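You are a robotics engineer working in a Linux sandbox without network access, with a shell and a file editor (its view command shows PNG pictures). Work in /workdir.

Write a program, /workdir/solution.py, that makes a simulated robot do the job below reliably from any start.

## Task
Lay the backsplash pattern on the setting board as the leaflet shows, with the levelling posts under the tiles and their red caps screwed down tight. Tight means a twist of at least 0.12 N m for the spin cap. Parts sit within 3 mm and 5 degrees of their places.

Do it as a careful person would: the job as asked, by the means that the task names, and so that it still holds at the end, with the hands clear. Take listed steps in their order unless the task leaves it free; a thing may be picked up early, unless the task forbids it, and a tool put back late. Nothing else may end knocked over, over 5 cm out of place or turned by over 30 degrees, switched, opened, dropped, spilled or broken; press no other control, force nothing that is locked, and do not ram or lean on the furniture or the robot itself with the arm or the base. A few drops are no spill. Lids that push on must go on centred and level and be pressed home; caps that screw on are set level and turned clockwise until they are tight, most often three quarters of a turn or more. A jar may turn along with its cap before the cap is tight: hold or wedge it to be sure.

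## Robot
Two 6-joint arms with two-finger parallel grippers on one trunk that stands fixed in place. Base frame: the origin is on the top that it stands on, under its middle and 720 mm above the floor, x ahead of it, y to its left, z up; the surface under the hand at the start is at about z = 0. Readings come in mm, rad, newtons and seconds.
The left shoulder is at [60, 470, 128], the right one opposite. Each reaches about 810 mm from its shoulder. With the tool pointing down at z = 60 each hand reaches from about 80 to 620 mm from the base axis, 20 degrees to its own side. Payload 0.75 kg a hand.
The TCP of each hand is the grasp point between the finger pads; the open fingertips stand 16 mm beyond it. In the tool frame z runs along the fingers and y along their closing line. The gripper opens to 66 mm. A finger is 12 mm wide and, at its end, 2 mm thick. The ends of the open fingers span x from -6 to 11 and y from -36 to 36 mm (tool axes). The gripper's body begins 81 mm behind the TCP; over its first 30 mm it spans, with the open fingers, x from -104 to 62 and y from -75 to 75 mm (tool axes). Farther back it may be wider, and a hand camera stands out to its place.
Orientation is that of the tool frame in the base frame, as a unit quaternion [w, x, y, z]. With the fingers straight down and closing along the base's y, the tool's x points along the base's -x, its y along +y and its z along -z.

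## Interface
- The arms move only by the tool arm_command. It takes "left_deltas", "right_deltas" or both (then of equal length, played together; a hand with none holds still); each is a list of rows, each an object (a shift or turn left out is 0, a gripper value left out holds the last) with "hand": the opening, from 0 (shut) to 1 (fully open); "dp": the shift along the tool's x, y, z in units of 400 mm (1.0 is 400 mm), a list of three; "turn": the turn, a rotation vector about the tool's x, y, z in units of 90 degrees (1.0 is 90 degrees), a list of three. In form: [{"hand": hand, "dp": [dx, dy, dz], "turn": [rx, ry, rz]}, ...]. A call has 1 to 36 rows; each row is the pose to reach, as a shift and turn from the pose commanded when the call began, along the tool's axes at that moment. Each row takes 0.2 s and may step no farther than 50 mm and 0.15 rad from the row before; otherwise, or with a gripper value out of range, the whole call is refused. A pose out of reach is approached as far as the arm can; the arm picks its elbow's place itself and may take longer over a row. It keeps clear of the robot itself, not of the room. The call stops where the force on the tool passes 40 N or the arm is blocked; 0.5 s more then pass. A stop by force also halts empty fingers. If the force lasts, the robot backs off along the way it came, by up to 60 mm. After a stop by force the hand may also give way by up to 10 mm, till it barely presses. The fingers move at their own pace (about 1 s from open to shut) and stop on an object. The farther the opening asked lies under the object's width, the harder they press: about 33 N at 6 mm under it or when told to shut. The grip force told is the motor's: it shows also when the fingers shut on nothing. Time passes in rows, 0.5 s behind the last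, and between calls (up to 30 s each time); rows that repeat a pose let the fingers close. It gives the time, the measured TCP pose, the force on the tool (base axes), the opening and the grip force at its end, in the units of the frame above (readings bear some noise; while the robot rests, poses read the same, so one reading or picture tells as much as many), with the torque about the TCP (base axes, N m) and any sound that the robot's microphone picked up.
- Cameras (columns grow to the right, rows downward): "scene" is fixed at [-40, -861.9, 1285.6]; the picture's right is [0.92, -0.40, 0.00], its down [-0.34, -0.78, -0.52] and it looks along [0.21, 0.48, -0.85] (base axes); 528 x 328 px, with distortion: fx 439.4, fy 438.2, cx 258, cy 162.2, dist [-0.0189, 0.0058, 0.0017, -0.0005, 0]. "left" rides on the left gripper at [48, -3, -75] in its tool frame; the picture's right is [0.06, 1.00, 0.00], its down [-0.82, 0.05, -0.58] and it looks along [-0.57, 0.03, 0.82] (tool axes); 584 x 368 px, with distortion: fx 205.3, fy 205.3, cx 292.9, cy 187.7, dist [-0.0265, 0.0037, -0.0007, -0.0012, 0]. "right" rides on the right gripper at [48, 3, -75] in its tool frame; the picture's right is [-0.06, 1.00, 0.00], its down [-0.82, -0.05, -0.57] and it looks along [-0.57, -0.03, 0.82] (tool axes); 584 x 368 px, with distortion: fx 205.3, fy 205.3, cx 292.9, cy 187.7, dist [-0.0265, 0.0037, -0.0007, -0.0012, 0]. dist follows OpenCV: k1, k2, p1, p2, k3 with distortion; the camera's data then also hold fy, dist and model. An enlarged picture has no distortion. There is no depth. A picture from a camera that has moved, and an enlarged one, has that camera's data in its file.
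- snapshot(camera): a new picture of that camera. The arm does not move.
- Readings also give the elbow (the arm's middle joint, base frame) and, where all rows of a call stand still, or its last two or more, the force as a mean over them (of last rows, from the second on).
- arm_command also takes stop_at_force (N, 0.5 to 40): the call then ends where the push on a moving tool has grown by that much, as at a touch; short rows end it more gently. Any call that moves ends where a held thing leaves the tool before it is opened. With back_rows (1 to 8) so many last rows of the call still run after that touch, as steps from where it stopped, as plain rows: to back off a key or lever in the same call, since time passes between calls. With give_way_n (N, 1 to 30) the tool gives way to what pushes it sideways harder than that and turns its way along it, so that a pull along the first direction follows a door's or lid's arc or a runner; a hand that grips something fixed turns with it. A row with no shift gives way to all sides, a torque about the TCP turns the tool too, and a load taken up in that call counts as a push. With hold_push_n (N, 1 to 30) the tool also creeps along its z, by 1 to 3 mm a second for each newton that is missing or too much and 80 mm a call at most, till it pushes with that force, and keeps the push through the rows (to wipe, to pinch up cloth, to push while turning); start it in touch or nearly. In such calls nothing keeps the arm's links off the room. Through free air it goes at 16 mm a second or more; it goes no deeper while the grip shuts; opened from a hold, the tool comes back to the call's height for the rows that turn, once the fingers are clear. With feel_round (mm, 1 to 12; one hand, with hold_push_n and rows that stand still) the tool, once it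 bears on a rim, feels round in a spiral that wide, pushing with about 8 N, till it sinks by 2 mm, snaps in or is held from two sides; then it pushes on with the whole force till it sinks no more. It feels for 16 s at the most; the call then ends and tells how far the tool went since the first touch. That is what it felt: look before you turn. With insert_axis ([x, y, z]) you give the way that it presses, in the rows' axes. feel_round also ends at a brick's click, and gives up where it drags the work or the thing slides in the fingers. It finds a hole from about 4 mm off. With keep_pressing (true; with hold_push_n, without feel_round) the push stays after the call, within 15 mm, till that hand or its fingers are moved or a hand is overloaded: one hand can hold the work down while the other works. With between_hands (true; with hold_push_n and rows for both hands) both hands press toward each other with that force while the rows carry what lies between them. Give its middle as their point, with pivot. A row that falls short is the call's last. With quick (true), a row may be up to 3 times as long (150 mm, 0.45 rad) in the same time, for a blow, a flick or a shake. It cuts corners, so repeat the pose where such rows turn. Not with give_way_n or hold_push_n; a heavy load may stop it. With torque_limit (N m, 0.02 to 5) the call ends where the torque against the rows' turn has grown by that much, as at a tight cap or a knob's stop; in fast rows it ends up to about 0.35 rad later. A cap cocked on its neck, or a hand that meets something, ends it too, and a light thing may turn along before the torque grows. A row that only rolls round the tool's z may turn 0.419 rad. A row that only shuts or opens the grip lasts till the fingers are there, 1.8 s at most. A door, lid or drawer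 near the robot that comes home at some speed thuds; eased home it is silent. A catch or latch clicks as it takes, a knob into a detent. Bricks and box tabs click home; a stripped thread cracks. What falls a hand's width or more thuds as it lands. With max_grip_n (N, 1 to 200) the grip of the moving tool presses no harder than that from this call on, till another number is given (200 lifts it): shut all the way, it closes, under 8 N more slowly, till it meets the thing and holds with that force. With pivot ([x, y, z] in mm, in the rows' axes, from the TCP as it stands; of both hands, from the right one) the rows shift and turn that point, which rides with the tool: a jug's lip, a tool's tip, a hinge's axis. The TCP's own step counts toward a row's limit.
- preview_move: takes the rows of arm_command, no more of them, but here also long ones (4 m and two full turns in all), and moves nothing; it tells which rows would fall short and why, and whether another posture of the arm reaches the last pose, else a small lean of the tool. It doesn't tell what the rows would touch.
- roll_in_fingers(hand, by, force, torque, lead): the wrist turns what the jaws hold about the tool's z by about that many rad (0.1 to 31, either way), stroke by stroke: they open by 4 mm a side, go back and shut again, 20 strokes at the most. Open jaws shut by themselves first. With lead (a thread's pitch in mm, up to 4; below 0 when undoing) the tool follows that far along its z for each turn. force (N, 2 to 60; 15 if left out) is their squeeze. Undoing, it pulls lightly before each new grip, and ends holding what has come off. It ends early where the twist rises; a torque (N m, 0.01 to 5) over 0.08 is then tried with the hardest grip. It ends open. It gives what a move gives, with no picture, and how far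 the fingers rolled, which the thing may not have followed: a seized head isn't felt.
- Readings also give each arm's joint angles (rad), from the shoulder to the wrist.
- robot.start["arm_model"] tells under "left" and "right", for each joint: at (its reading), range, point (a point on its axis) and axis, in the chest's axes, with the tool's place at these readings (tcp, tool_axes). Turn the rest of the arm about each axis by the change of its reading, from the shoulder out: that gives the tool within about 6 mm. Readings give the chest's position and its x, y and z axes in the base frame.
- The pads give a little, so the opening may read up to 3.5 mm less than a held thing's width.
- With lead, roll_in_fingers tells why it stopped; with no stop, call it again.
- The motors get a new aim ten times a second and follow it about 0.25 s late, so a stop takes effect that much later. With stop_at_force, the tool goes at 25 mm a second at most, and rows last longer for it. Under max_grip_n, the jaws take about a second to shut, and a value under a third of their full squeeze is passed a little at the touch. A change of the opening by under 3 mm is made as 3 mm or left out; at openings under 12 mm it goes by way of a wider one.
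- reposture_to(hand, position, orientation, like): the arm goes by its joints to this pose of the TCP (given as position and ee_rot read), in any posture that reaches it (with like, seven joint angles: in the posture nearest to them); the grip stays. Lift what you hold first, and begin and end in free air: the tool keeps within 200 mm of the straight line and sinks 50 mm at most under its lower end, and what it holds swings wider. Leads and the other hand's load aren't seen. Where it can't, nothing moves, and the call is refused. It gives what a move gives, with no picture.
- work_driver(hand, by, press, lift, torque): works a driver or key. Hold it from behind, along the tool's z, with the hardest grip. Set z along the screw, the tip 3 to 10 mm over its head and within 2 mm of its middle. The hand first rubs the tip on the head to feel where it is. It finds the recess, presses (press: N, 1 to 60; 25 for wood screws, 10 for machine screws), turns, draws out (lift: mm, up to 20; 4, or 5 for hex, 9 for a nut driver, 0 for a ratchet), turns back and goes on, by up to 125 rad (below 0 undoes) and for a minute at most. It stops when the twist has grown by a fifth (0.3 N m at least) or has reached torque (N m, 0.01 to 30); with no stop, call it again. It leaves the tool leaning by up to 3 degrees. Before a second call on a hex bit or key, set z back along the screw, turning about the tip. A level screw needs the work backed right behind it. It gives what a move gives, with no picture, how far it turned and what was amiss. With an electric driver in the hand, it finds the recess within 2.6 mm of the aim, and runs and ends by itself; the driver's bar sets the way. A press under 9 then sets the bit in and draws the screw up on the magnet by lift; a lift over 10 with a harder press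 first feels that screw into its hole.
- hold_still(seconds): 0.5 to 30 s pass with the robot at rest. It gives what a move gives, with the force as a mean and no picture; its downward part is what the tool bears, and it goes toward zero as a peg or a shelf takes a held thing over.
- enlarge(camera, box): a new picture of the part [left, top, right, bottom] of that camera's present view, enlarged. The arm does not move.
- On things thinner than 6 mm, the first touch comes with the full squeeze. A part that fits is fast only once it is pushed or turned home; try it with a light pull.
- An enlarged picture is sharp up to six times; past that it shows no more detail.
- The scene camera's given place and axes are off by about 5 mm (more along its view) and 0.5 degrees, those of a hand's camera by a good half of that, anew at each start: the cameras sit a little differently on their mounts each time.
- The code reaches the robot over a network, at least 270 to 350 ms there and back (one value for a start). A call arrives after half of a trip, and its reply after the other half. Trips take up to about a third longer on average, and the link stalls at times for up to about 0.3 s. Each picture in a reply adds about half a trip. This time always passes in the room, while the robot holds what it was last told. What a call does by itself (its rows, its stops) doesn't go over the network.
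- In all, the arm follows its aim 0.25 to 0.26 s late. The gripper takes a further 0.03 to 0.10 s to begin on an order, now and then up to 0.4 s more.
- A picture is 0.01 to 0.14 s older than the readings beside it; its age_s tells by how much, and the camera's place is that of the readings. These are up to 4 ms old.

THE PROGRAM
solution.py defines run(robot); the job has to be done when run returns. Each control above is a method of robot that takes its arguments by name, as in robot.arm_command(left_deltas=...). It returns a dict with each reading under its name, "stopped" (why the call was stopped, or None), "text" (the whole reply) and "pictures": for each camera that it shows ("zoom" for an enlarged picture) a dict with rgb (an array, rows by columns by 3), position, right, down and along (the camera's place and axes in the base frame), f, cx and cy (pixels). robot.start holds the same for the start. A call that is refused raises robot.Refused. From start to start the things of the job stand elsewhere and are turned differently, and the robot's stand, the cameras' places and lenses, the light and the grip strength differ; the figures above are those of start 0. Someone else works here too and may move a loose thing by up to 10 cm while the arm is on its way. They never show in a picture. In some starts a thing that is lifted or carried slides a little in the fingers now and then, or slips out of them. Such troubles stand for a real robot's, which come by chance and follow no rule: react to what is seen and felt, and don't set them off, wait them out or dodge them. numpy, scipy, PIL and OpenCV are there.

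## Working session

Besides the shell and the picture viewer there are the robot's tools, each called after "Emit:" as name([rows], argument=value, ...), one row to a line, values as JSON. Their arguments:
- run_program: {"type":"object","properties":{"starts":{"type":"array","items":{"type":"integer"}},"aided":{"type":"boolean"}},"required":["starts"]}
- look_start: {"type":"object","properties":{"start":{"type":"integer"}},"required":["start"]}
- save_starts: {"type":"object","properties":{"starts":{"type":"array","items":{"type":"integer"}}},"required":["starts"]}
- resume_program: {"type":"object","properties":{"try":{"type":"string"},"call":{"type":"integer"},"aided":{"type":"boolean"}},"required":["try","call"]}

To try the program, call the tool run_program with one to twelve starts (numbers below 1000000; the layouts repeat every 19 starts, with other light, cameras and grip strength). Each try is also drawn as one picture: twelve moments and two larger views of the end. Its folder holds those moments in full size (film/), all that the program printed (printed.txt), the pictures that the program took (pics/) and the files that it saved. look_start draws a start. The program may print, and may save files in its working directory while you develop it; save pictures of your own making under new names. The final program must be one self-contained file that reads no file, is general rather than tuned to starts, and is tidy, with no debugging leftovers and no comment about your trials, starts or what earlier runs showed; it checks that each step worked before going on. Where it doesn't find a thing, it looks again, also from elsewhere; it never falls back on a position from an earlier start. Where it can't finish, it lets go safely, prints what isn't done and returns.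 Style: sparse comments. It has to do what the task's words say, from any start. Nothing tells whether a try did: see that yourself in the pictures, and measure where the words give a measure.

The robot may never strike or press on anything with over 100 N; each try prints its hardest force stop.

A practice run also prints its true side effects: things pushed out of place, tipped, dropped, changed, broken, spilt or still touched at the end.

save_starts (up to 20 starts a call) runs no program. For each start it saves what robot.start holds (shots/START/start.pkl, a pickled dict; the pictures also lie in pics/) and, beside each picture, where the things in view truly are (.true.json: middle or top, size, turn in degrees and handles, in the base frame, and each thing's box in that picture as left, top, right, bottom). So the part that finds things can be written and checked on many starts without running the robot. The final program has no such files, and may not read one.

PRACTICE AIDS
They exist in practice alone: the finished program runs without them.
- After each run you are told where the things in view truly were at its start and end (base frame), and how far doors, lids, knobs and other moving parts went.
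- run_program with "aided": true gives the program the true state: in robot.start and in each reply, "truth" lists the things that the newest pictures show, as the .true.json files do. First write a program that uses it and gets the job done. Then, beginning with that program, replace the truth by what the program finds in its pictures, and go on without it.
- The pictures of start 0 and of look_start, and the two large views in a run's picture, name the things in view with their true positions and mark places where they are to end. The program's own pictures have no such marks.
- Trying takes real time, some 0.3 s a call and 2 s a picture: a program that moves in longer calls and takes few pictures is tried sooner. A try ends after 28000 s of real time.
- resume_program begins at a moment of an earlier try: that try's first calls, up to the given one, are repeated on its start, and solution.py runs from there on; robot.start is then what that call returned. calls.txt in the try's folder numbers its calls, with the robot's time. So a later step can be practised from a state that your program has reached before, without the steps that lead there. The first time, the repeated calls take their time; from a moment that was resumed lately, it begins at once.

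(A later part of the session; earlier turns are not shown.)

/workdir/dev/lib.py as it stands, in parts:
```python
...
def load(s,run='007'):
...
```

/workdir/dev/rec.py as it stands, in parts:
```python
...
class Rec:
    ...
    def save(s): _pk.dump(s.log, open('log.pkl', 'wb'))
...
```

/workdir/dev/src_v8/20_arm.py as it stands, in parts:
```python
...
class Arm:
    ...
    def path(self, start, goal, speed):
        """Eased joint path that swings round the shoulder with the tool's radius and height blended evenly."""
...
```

View /tmp/lastcaps.png

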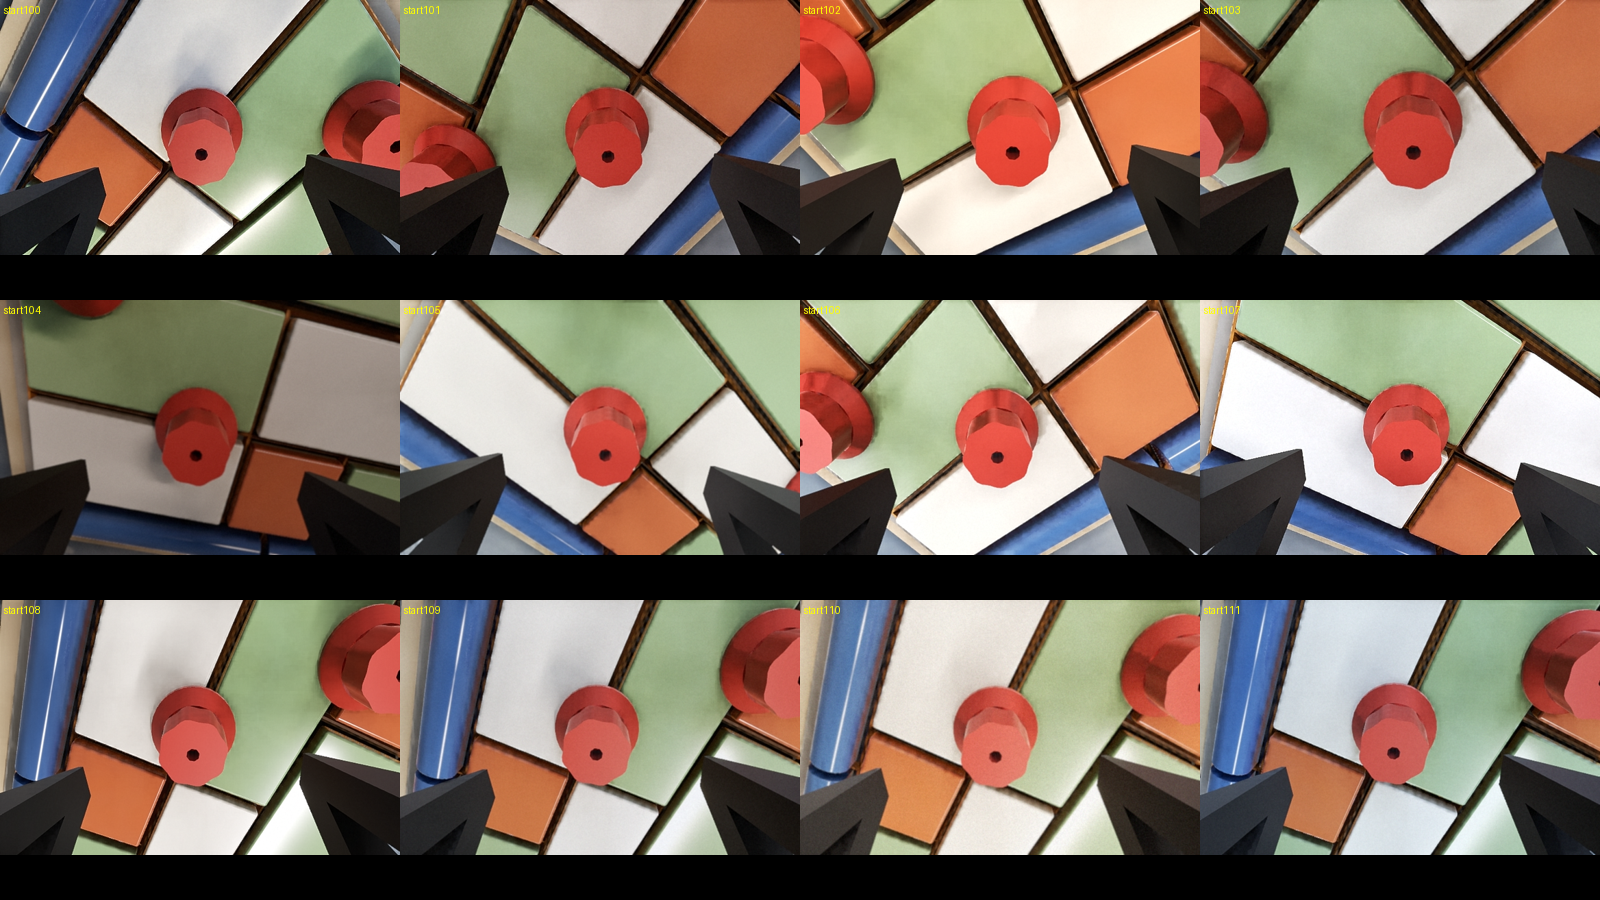

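View /tmp/ends.png

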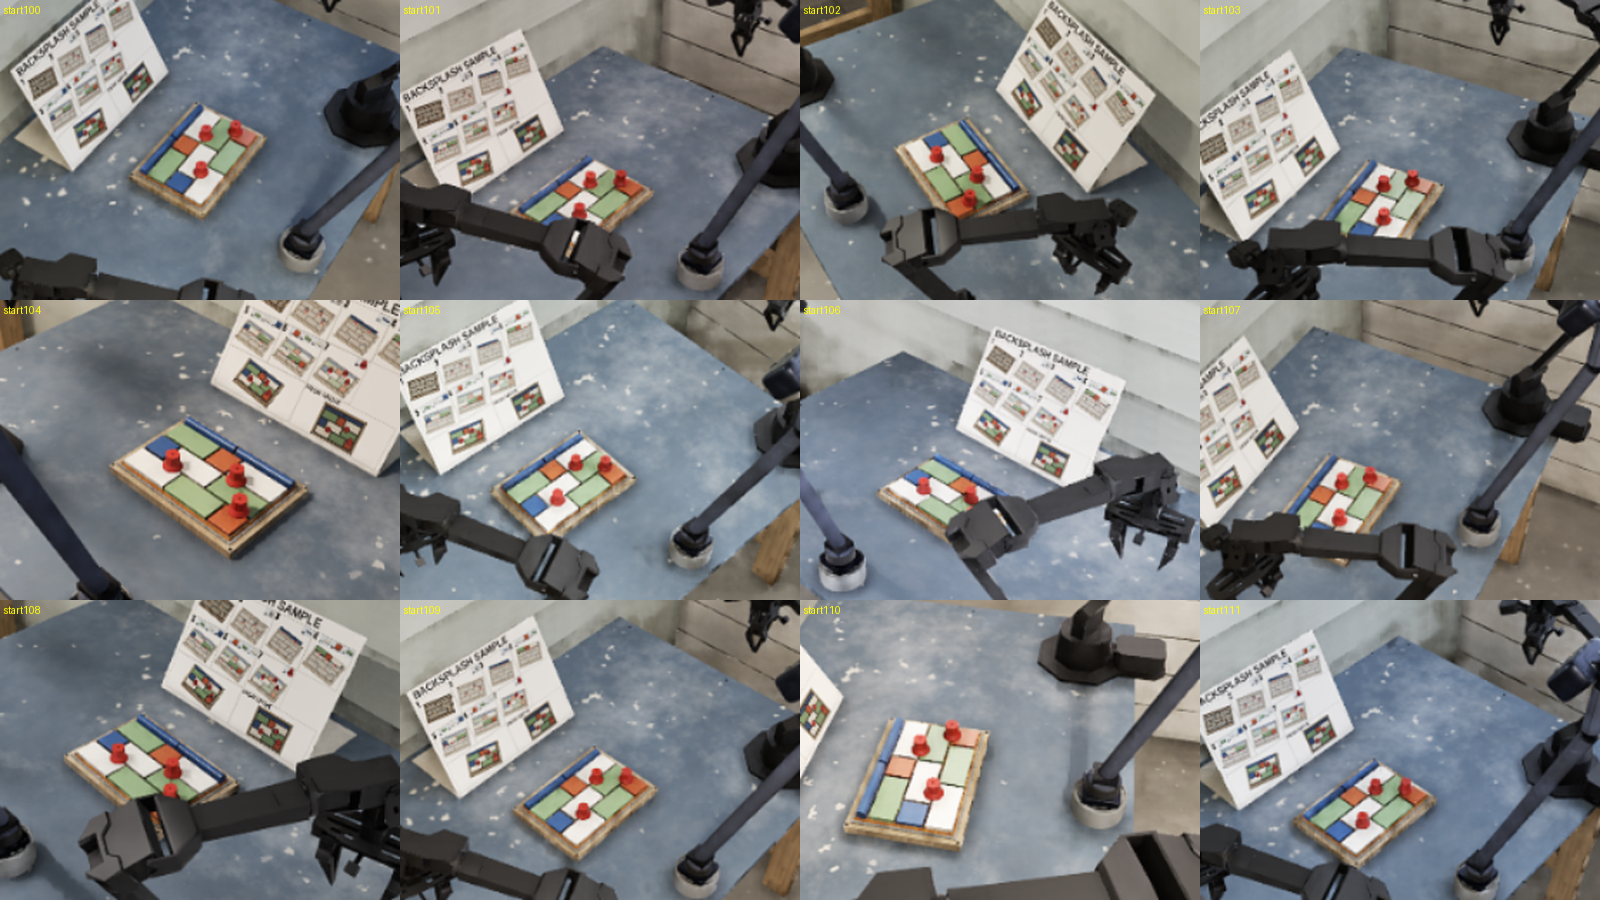

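```bash
cd /workdir && cat runs/022_start100/pics/954_zoom.json; echo; python3 - <<'EOF'
import glob, os, json, numpy as np
for d in sorted(glob.glob('runs/022_*')):
    calls = [l.split() for l in open(d + '/calls.txt')]
    looks = [c for c in calls if c[3] in ('snapshot', 'enlarge')]
    pics = sorted(glob.glob(d + '/pics/*.json'), key=lambda p: (int(os.path.basename(p).split('_')[0]), p))
    pics = [p for p in pics if not os.path.basename(p).startswith('000')]
    s = ''
    for p, c in zip(pics, looks):
        j = json.load(open(p))
        z = j['position'][2]; f = j['f']
        s += ('S' if c[3] == 'snapshot' else 'W' if f < 330 and z > 150 else '.')
    print(d[-3:], len(pics), len(looks), s)
EOF
```

```text
{"position": [312.1, -182.4, 196.3], "right": [-0.6186, 0.7848, 0.0385], "down": [0.6371, 0.4723, 0.6091], "along": [0.4598, 0.4014, -0.7921], "f": 618.7, "cx": 307.9, "cy": 401.4, "age_s": 0.018}
100 171 171 SSSSSSSSSSSSSSSSSSSSSSSSSSSSSSSSSSSS.......................W...WWW.W...W.....WW............W...........W....WWW.WWW..W.....W...............................................
101 161 161 SSSSSSSSSSSSSSSSSSSSSSSSSSSSSSSSSSSS.............SSSSS..W.........W..W...W...........W...............W.....W.....W.....W.........................................
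102 147 147 SSSSSSSSSSSSSSSSSSSSSSSSSSSSSSSSSSSS...................W..W...W...........W...........W.....W.....WWW.WW.....W.....................................
103 154 154 SSSSSSSSSSSSSSSSSSSSSSSSSSSSSSSSSSSS...................W..W..SSSSS..W............W...............W.....W....WWW....W......................................
104 170 170 SSSSSSSSSSSSSSSSSSSSSSSSSSSSSSSSSSSS.SSSS.WW.............................WW.....W...........W................W.....W.........W......W.....................................
105 163 163 SSSSSSSSSSSSSSSSSSSSSSSSSSSSSSSSSSSS...........................W......W............W...................W.....W.........W.....W.....................................
106 147 147 SSSSSSSSSSSSSSSSSSSSSSSSSSSSSSSSSSSS....................W..WW..W...........W...............W.....W.........W.....W.................................
107 160 160 SSSSSSSSSSSSSSSSSSSSSSSSSSSSSSSSSSSS.......................WW.....W.............W...................W....WW.........W.....W.....................................
108 147 147 SSSSSSSSSSSSSSSSSSSSSSSSSSSSSSSSSSSS....................W..W...W...........W...........W.....W....WW.....W.........................................
109 146 146 SSSSSSSSSSSSSSSSSSSSSSSSSSSSSSSSSSSS...................WW.W...W...........W...........W.....W....WW.....W.........................................
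110 163 163 SSSSSSSSSSSSSSSSSSSSSSSSSSSSSSSSSSSS.....................SSSSSSS.WW.SSSS.WW..W.............W...............W.....W.....W.....W.....................................
111 155 155 SSSSSSSSSSSSSSSSSSSSSSSSSSSSSSSSSSSS...................W..W...WWW..W...........W................W.....W....WW.......W......................................
```

```bash
cd /workdir && python3 - <<'EOF'
import glob, os, json, numpy as np
from PIL import Image, ImageDraw
rows = []
for d in sorted(glob.glob('runs/022_*')):
    pics = sorted(glob.glob(d + '/pics/*.json'), key=lambda p: (int(os.path.basename(p).split('_')[0]), p))
    pics = [p for p in pics if not os.path.basename(p).startswith('000')][36:]
    js = [json.load(open(p)) for p in pics]
    kind = ''.join('S' if 'zoom' not in p else 'W' if j['f'] < 330 and j['position'][2] > 150 else '.' for p, j in zip(pics, js))
    import re
    for m in re.finditer(r'W{3,}|S+\.?W*', kind):
        print(d[-3:], m.start(), m.group(), [(os.path.basename(p)[:3], int(j['f']), int(j['position'][2])) for p, j in zip(pics[m.start():m.end()], js[m.start():m.end()])])
        if m.group()[0] == 'W':
            rows.append((d[-3:], pics[m.start() - 2:m.start() + 5]))
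W, H = 250, 170
sheet = Image.new('RGB', (7 * W, len(rows) * H))
for r, (name, ps) in enumerate(rows):
    for c, p in enumerate(ps):
        im = Image.open(p[:-4] + 'png').convert('RGB'); im.thumbnail((W, H)); ImageDraw.Draw(im).text((3, 3), name + ' ' + os.path.basename(p)[:3], fill='yellow')
        sheet.paste(im, (c * W, r * H))
sheet.save('/tmp/odd.png')
EOF
```

```text
100 27 WWW [('293', 294, 166), ('298', 295, 166), ('304', 291, 168)]
100 72 WWW [('557', 298, 163), ('560', 306, 168), ('562', 306, 166)]
100 76 WWW [('583', 295, 162), ('586', 302, 162), ('588', 305, 165)]
101 13 SSSSS. [('175', 205, 292), ('177', 205, 306), ('180', 205, 304), ('183', 205, 286), ('185', 205, 305), ('189', 364, 158)]
102 62 WWW [('485', 309, 192), ('488', 297, 197), ('490', 308, 198)]
103 25 SSSSS. [('263', 205, 318), ('265', 205, 316), ('267', 205, 317), ('269', 205, 303), ('271', 205, 314), ('273', 363, 143)]
103 72 WWW [('522', 294, 152), ('526', 291, 178), ('530', 291, 153)]
104 1 SSSS.WW [('100', 205, 288), ('103', 205, 308), ('105', 205, 300), ('109', 205, 286), ('113', 389, 156), ('117', 326, 159), ('121', 288, 162)]
110 21 SSSSSSS.WW [('249', 205, 307), ('251', 205, 317), ('253', 205, 317), ('255', 205, 312), ('257', 205, 303), ('259', 205, 301), ('261', 205, 320), ('264', 316, 143), ('288', 306, 168), ('291', 326, 172)]
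110 32 SSSS.WW [('296', 205, 287), ('298', 205, 307), ('300', 205, 319), ('303', 205, 314), ('306', 338, 146), ('330', 324, 168), ('333', 328, 168)]
111 26 WWW [('287', 327, 165), ('309', 324, 170), ('311', 329, 164)]
```

View /tmp/odd.png

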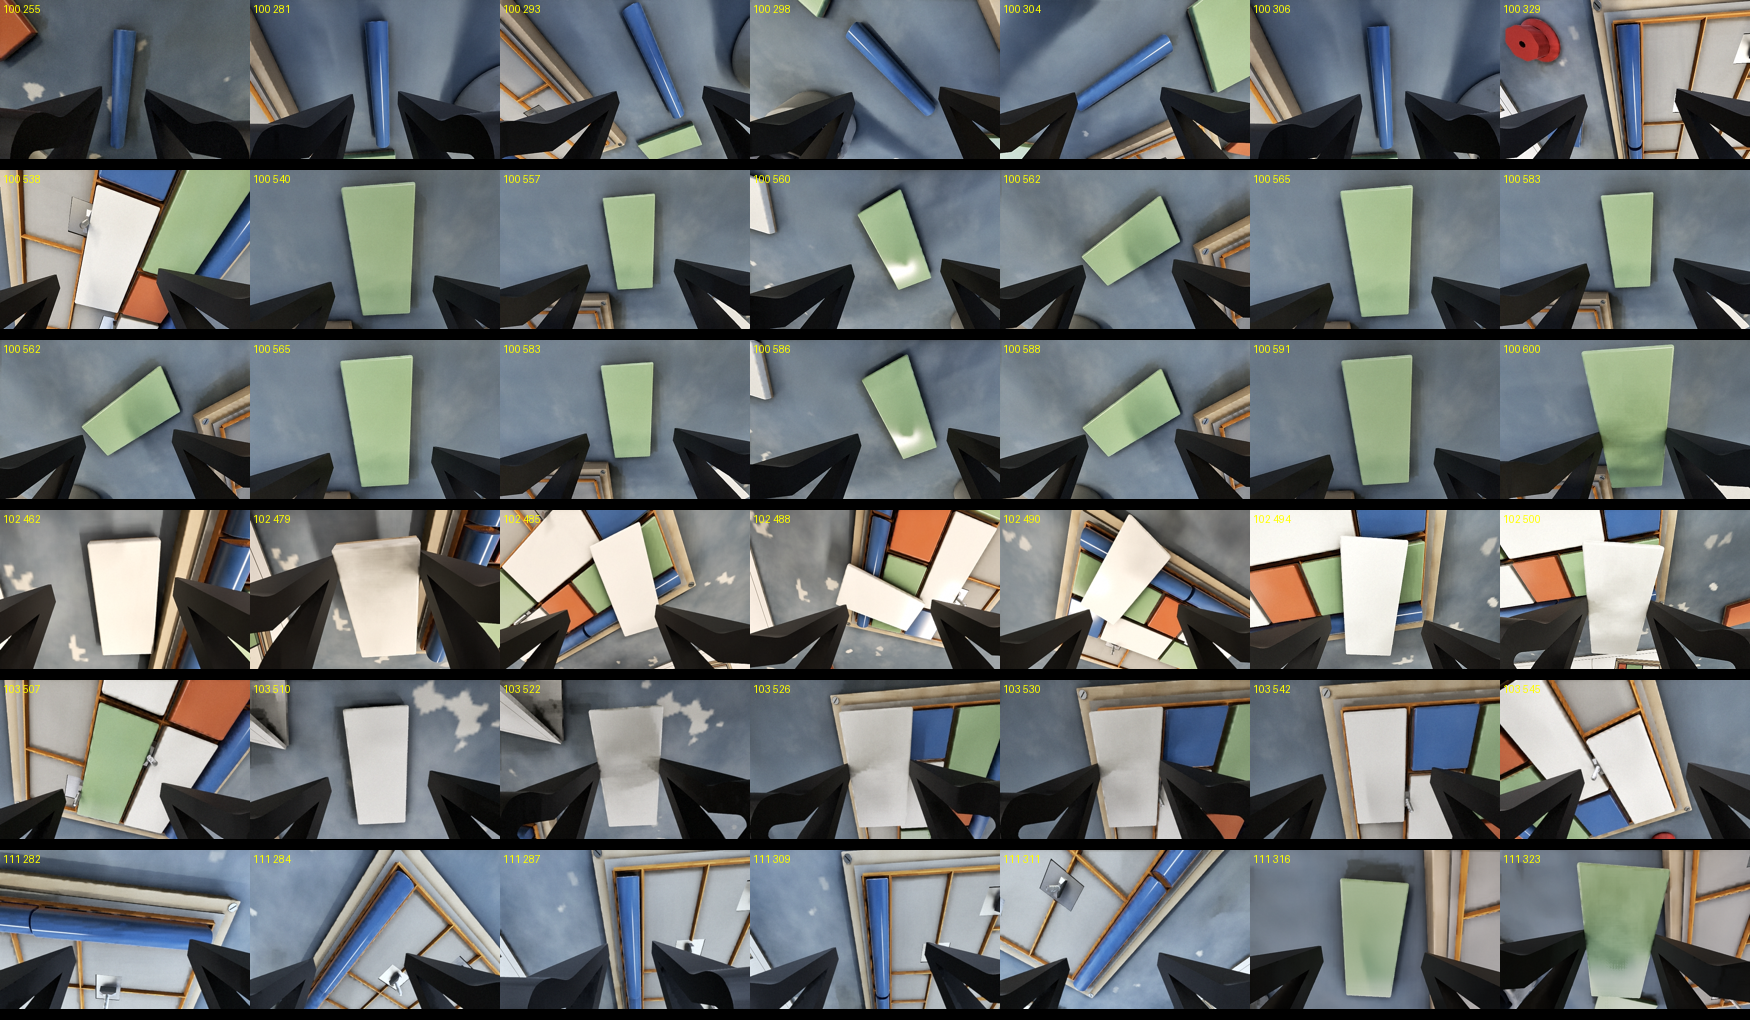

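```bash
cd /workdir && python3 - <<'EOF'
import glob, os, json, numpy as np
from PIL import Image, ImageDraw
rows = []
for d in sorted(glob.glob('runs/022_*')):
    pics = sorted(glob.glob(d + '/pics/*.json'), key=lambda p: (int(os.path.basename(p).split('_')[0]), p))
    pics = [p for p in pics if not os.path.basename(p).startswith('000')][36:]
    js = [json.load(open(p)) for p in pics]
    aim, yaw = [], []
    for p, j in zip(pics, js):
        w, h = Image.open(p[:-4] + 'png').size
        ray = np.array(j['along']) + np.array(j['right']) * (w / 2 - j['cx']) / j['f'] + np.array(j['down']) * (h / 2 - j['cy']) / j['f']
        aim.append((np.array(j['position']) + ray * (25 - j['position'][2]) / ray[2])[:2]); yaw.append(np.arctan2(j['right'][1], j['right'][0]))
    aim = np.array(aim); turn = np.abs((np.diff(yaw) + np.pi) % (2 * np.pi) - np.pi)
    near = np.linalg.norm(np.diff(aim, axis=0), axis=1) < 45
    n = [int(os.path.basename(p).split('_')[0]) for p in pics]
    last = -9
    for i in range(len(pics) - 2):
        if near[i] and near[i + 1] and turn[i] > 0.3 and turn[i + 1] > 0.3 and n[i + 2] - n[i] < 16 and all('zoom' in p for p in pics[i:i + 3]) and i > last + 2:
            last = i
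            print(d[-3:], n[i:i + 3], aim[i].round(), [int(j['f']) for j in js[i:i + 3]])
            if d[-3:] not in ('100', '102', '111'):
                rows.append((d[-3:], pics[max(i - 2, 0):i + 5]))
    for i in range(1, len(pics)):
        if 'zoom' not in pics[i] and 'zoom' in pics[i - 1]:
            k = next(k for k in range(i, len(pics)) if 'zoom' in pics[k])
            rows.append((d[-3:] + ' survey', pics[max(i - 2, 0):i] + pics[k:k + 5]))
W, H = 220, 140
sheet = Image.new('RGB', (7 * W, len(rows) * H))
for r, (name, ps) in enumerate(rows):
    for c, p in enumerate(ps):
        im = Image.open(p[:-4] + 'png').convert('RGB'); im.thumbnail((W, H)); ImageDraw.Draw(im).text((3, 3), name + ' ' + os.path.basename(p)[:3], fill='yellow')
        sheet.paste(im, (c * W, r * H))
sheet.save('/tmp/odd.png'); print(sheet.size)
EOF
```

```text
100 [298, 304, 306] [107.   2.] [295, 291, 314]
100 [378, 382, 384] [337. 103.] [352, 325, 329]
100 [557, 560, 562] [149.  87.] [298, 306, 306]
100 [583, 586, 588] [150.  87.] [295, 302, 305]
102 [485, 488, 490] [347.  32.] [309, 297, 308]
104 [198, 200, 204] [306. 148.] [607, 543, 568]
111 [277, 279, 282] [429. -93.] [309, 331, 419]
111 [578, 582, 584] [281.  81.] [391, 408, 432]
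(1540, 840)
```

View /tmp/odd.png

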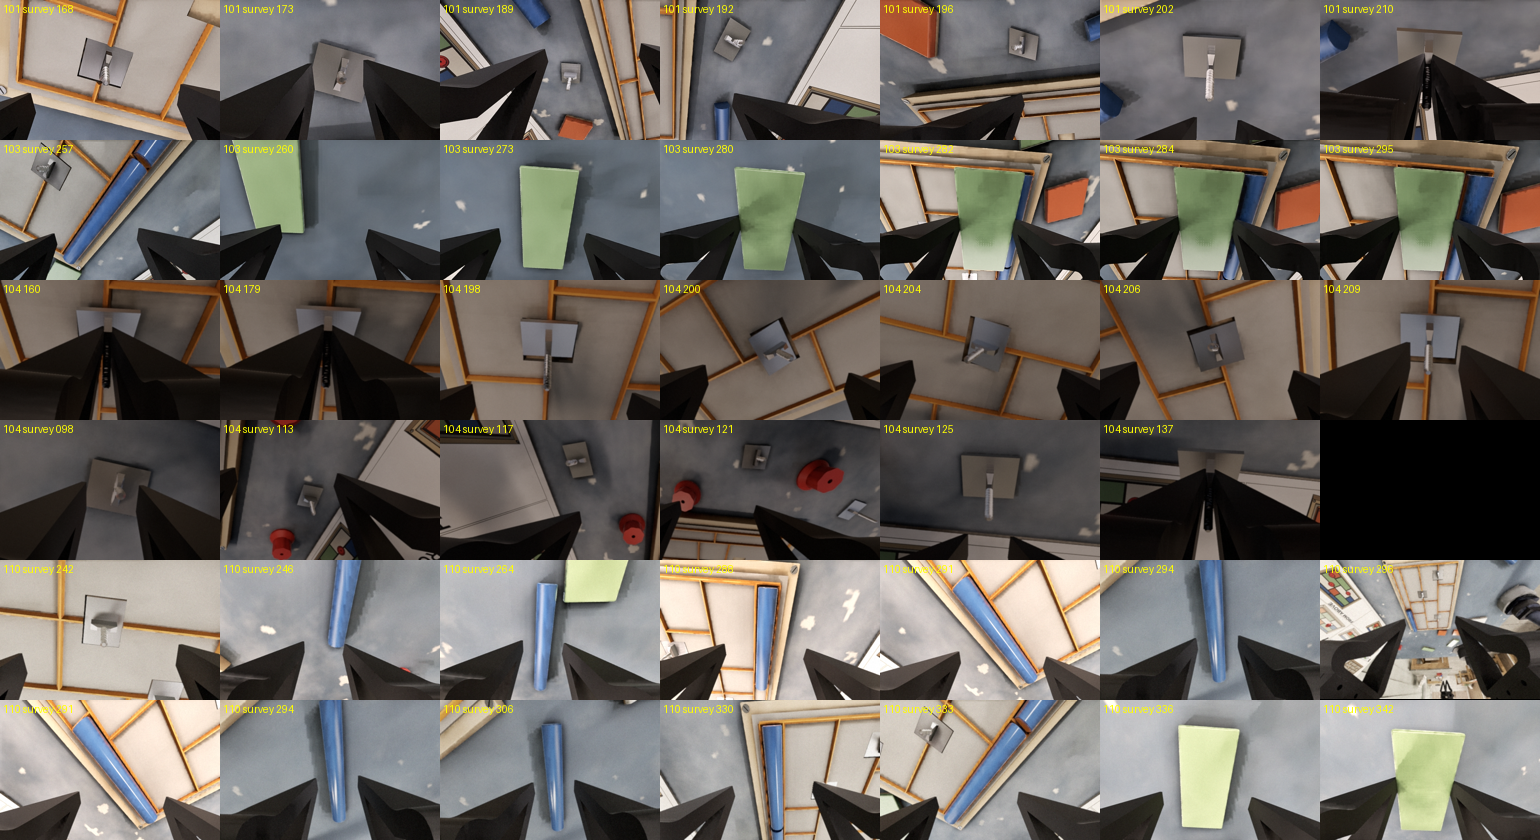

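```bash
cd /workdir && python3 - <<'EOF'
import glob, os
from PIL import Image, ImageDraw
W, H = 220, 150
sheet = Image.new('RGB', (8 * W, 2 * H))
for r, (s, n) in enumerate((('100', 378), ('111', 578))):
    pics = sorted(glob.glob('runs/022_start%s/pics/*.png' % s), key=lambda p: int(os.path.basename(p).split('_')[0]))
    i = next(k for k, p in enumerate(pics) if os.path.basename(p).startswith(str(n)))
    for c, p in enumerate(pics[i - 1:i + 7]):
        im = Image.open(p).convert('RGB'); im.thumbnail((W, H)); ImageDraw.Draw(im).text((3, 3), s + ' ' + os.path.basename(p)[:3], fill='yellow')
        sheet.paste(im, (c * W, r * H))
sheet.save('/tmp/odd.png')
EOF
cmp solution.py runs/022_start111/solution.py && echo "solution.py is the tried file"; grep -n -E "open\(|pickle|truth|say\(|TODO|debug" solution.py; grep -n "print(" solution.py
```

```text
solution.py is the tried file
1879:        print('Stopped: %s.' % trouble)
1880:        print('Not done: %s.' % ', '.join(label(number) for number in job.undone))
```

View /tmp/odd.png

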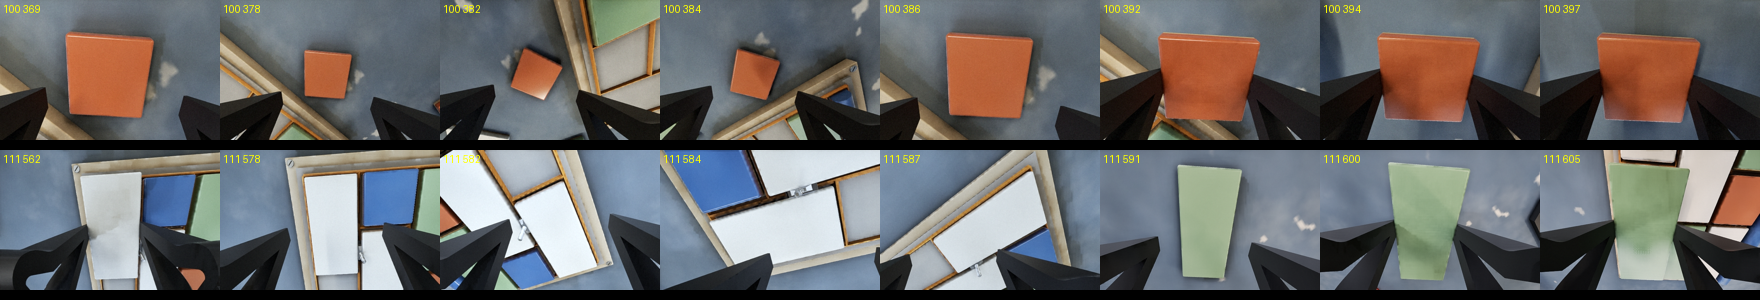

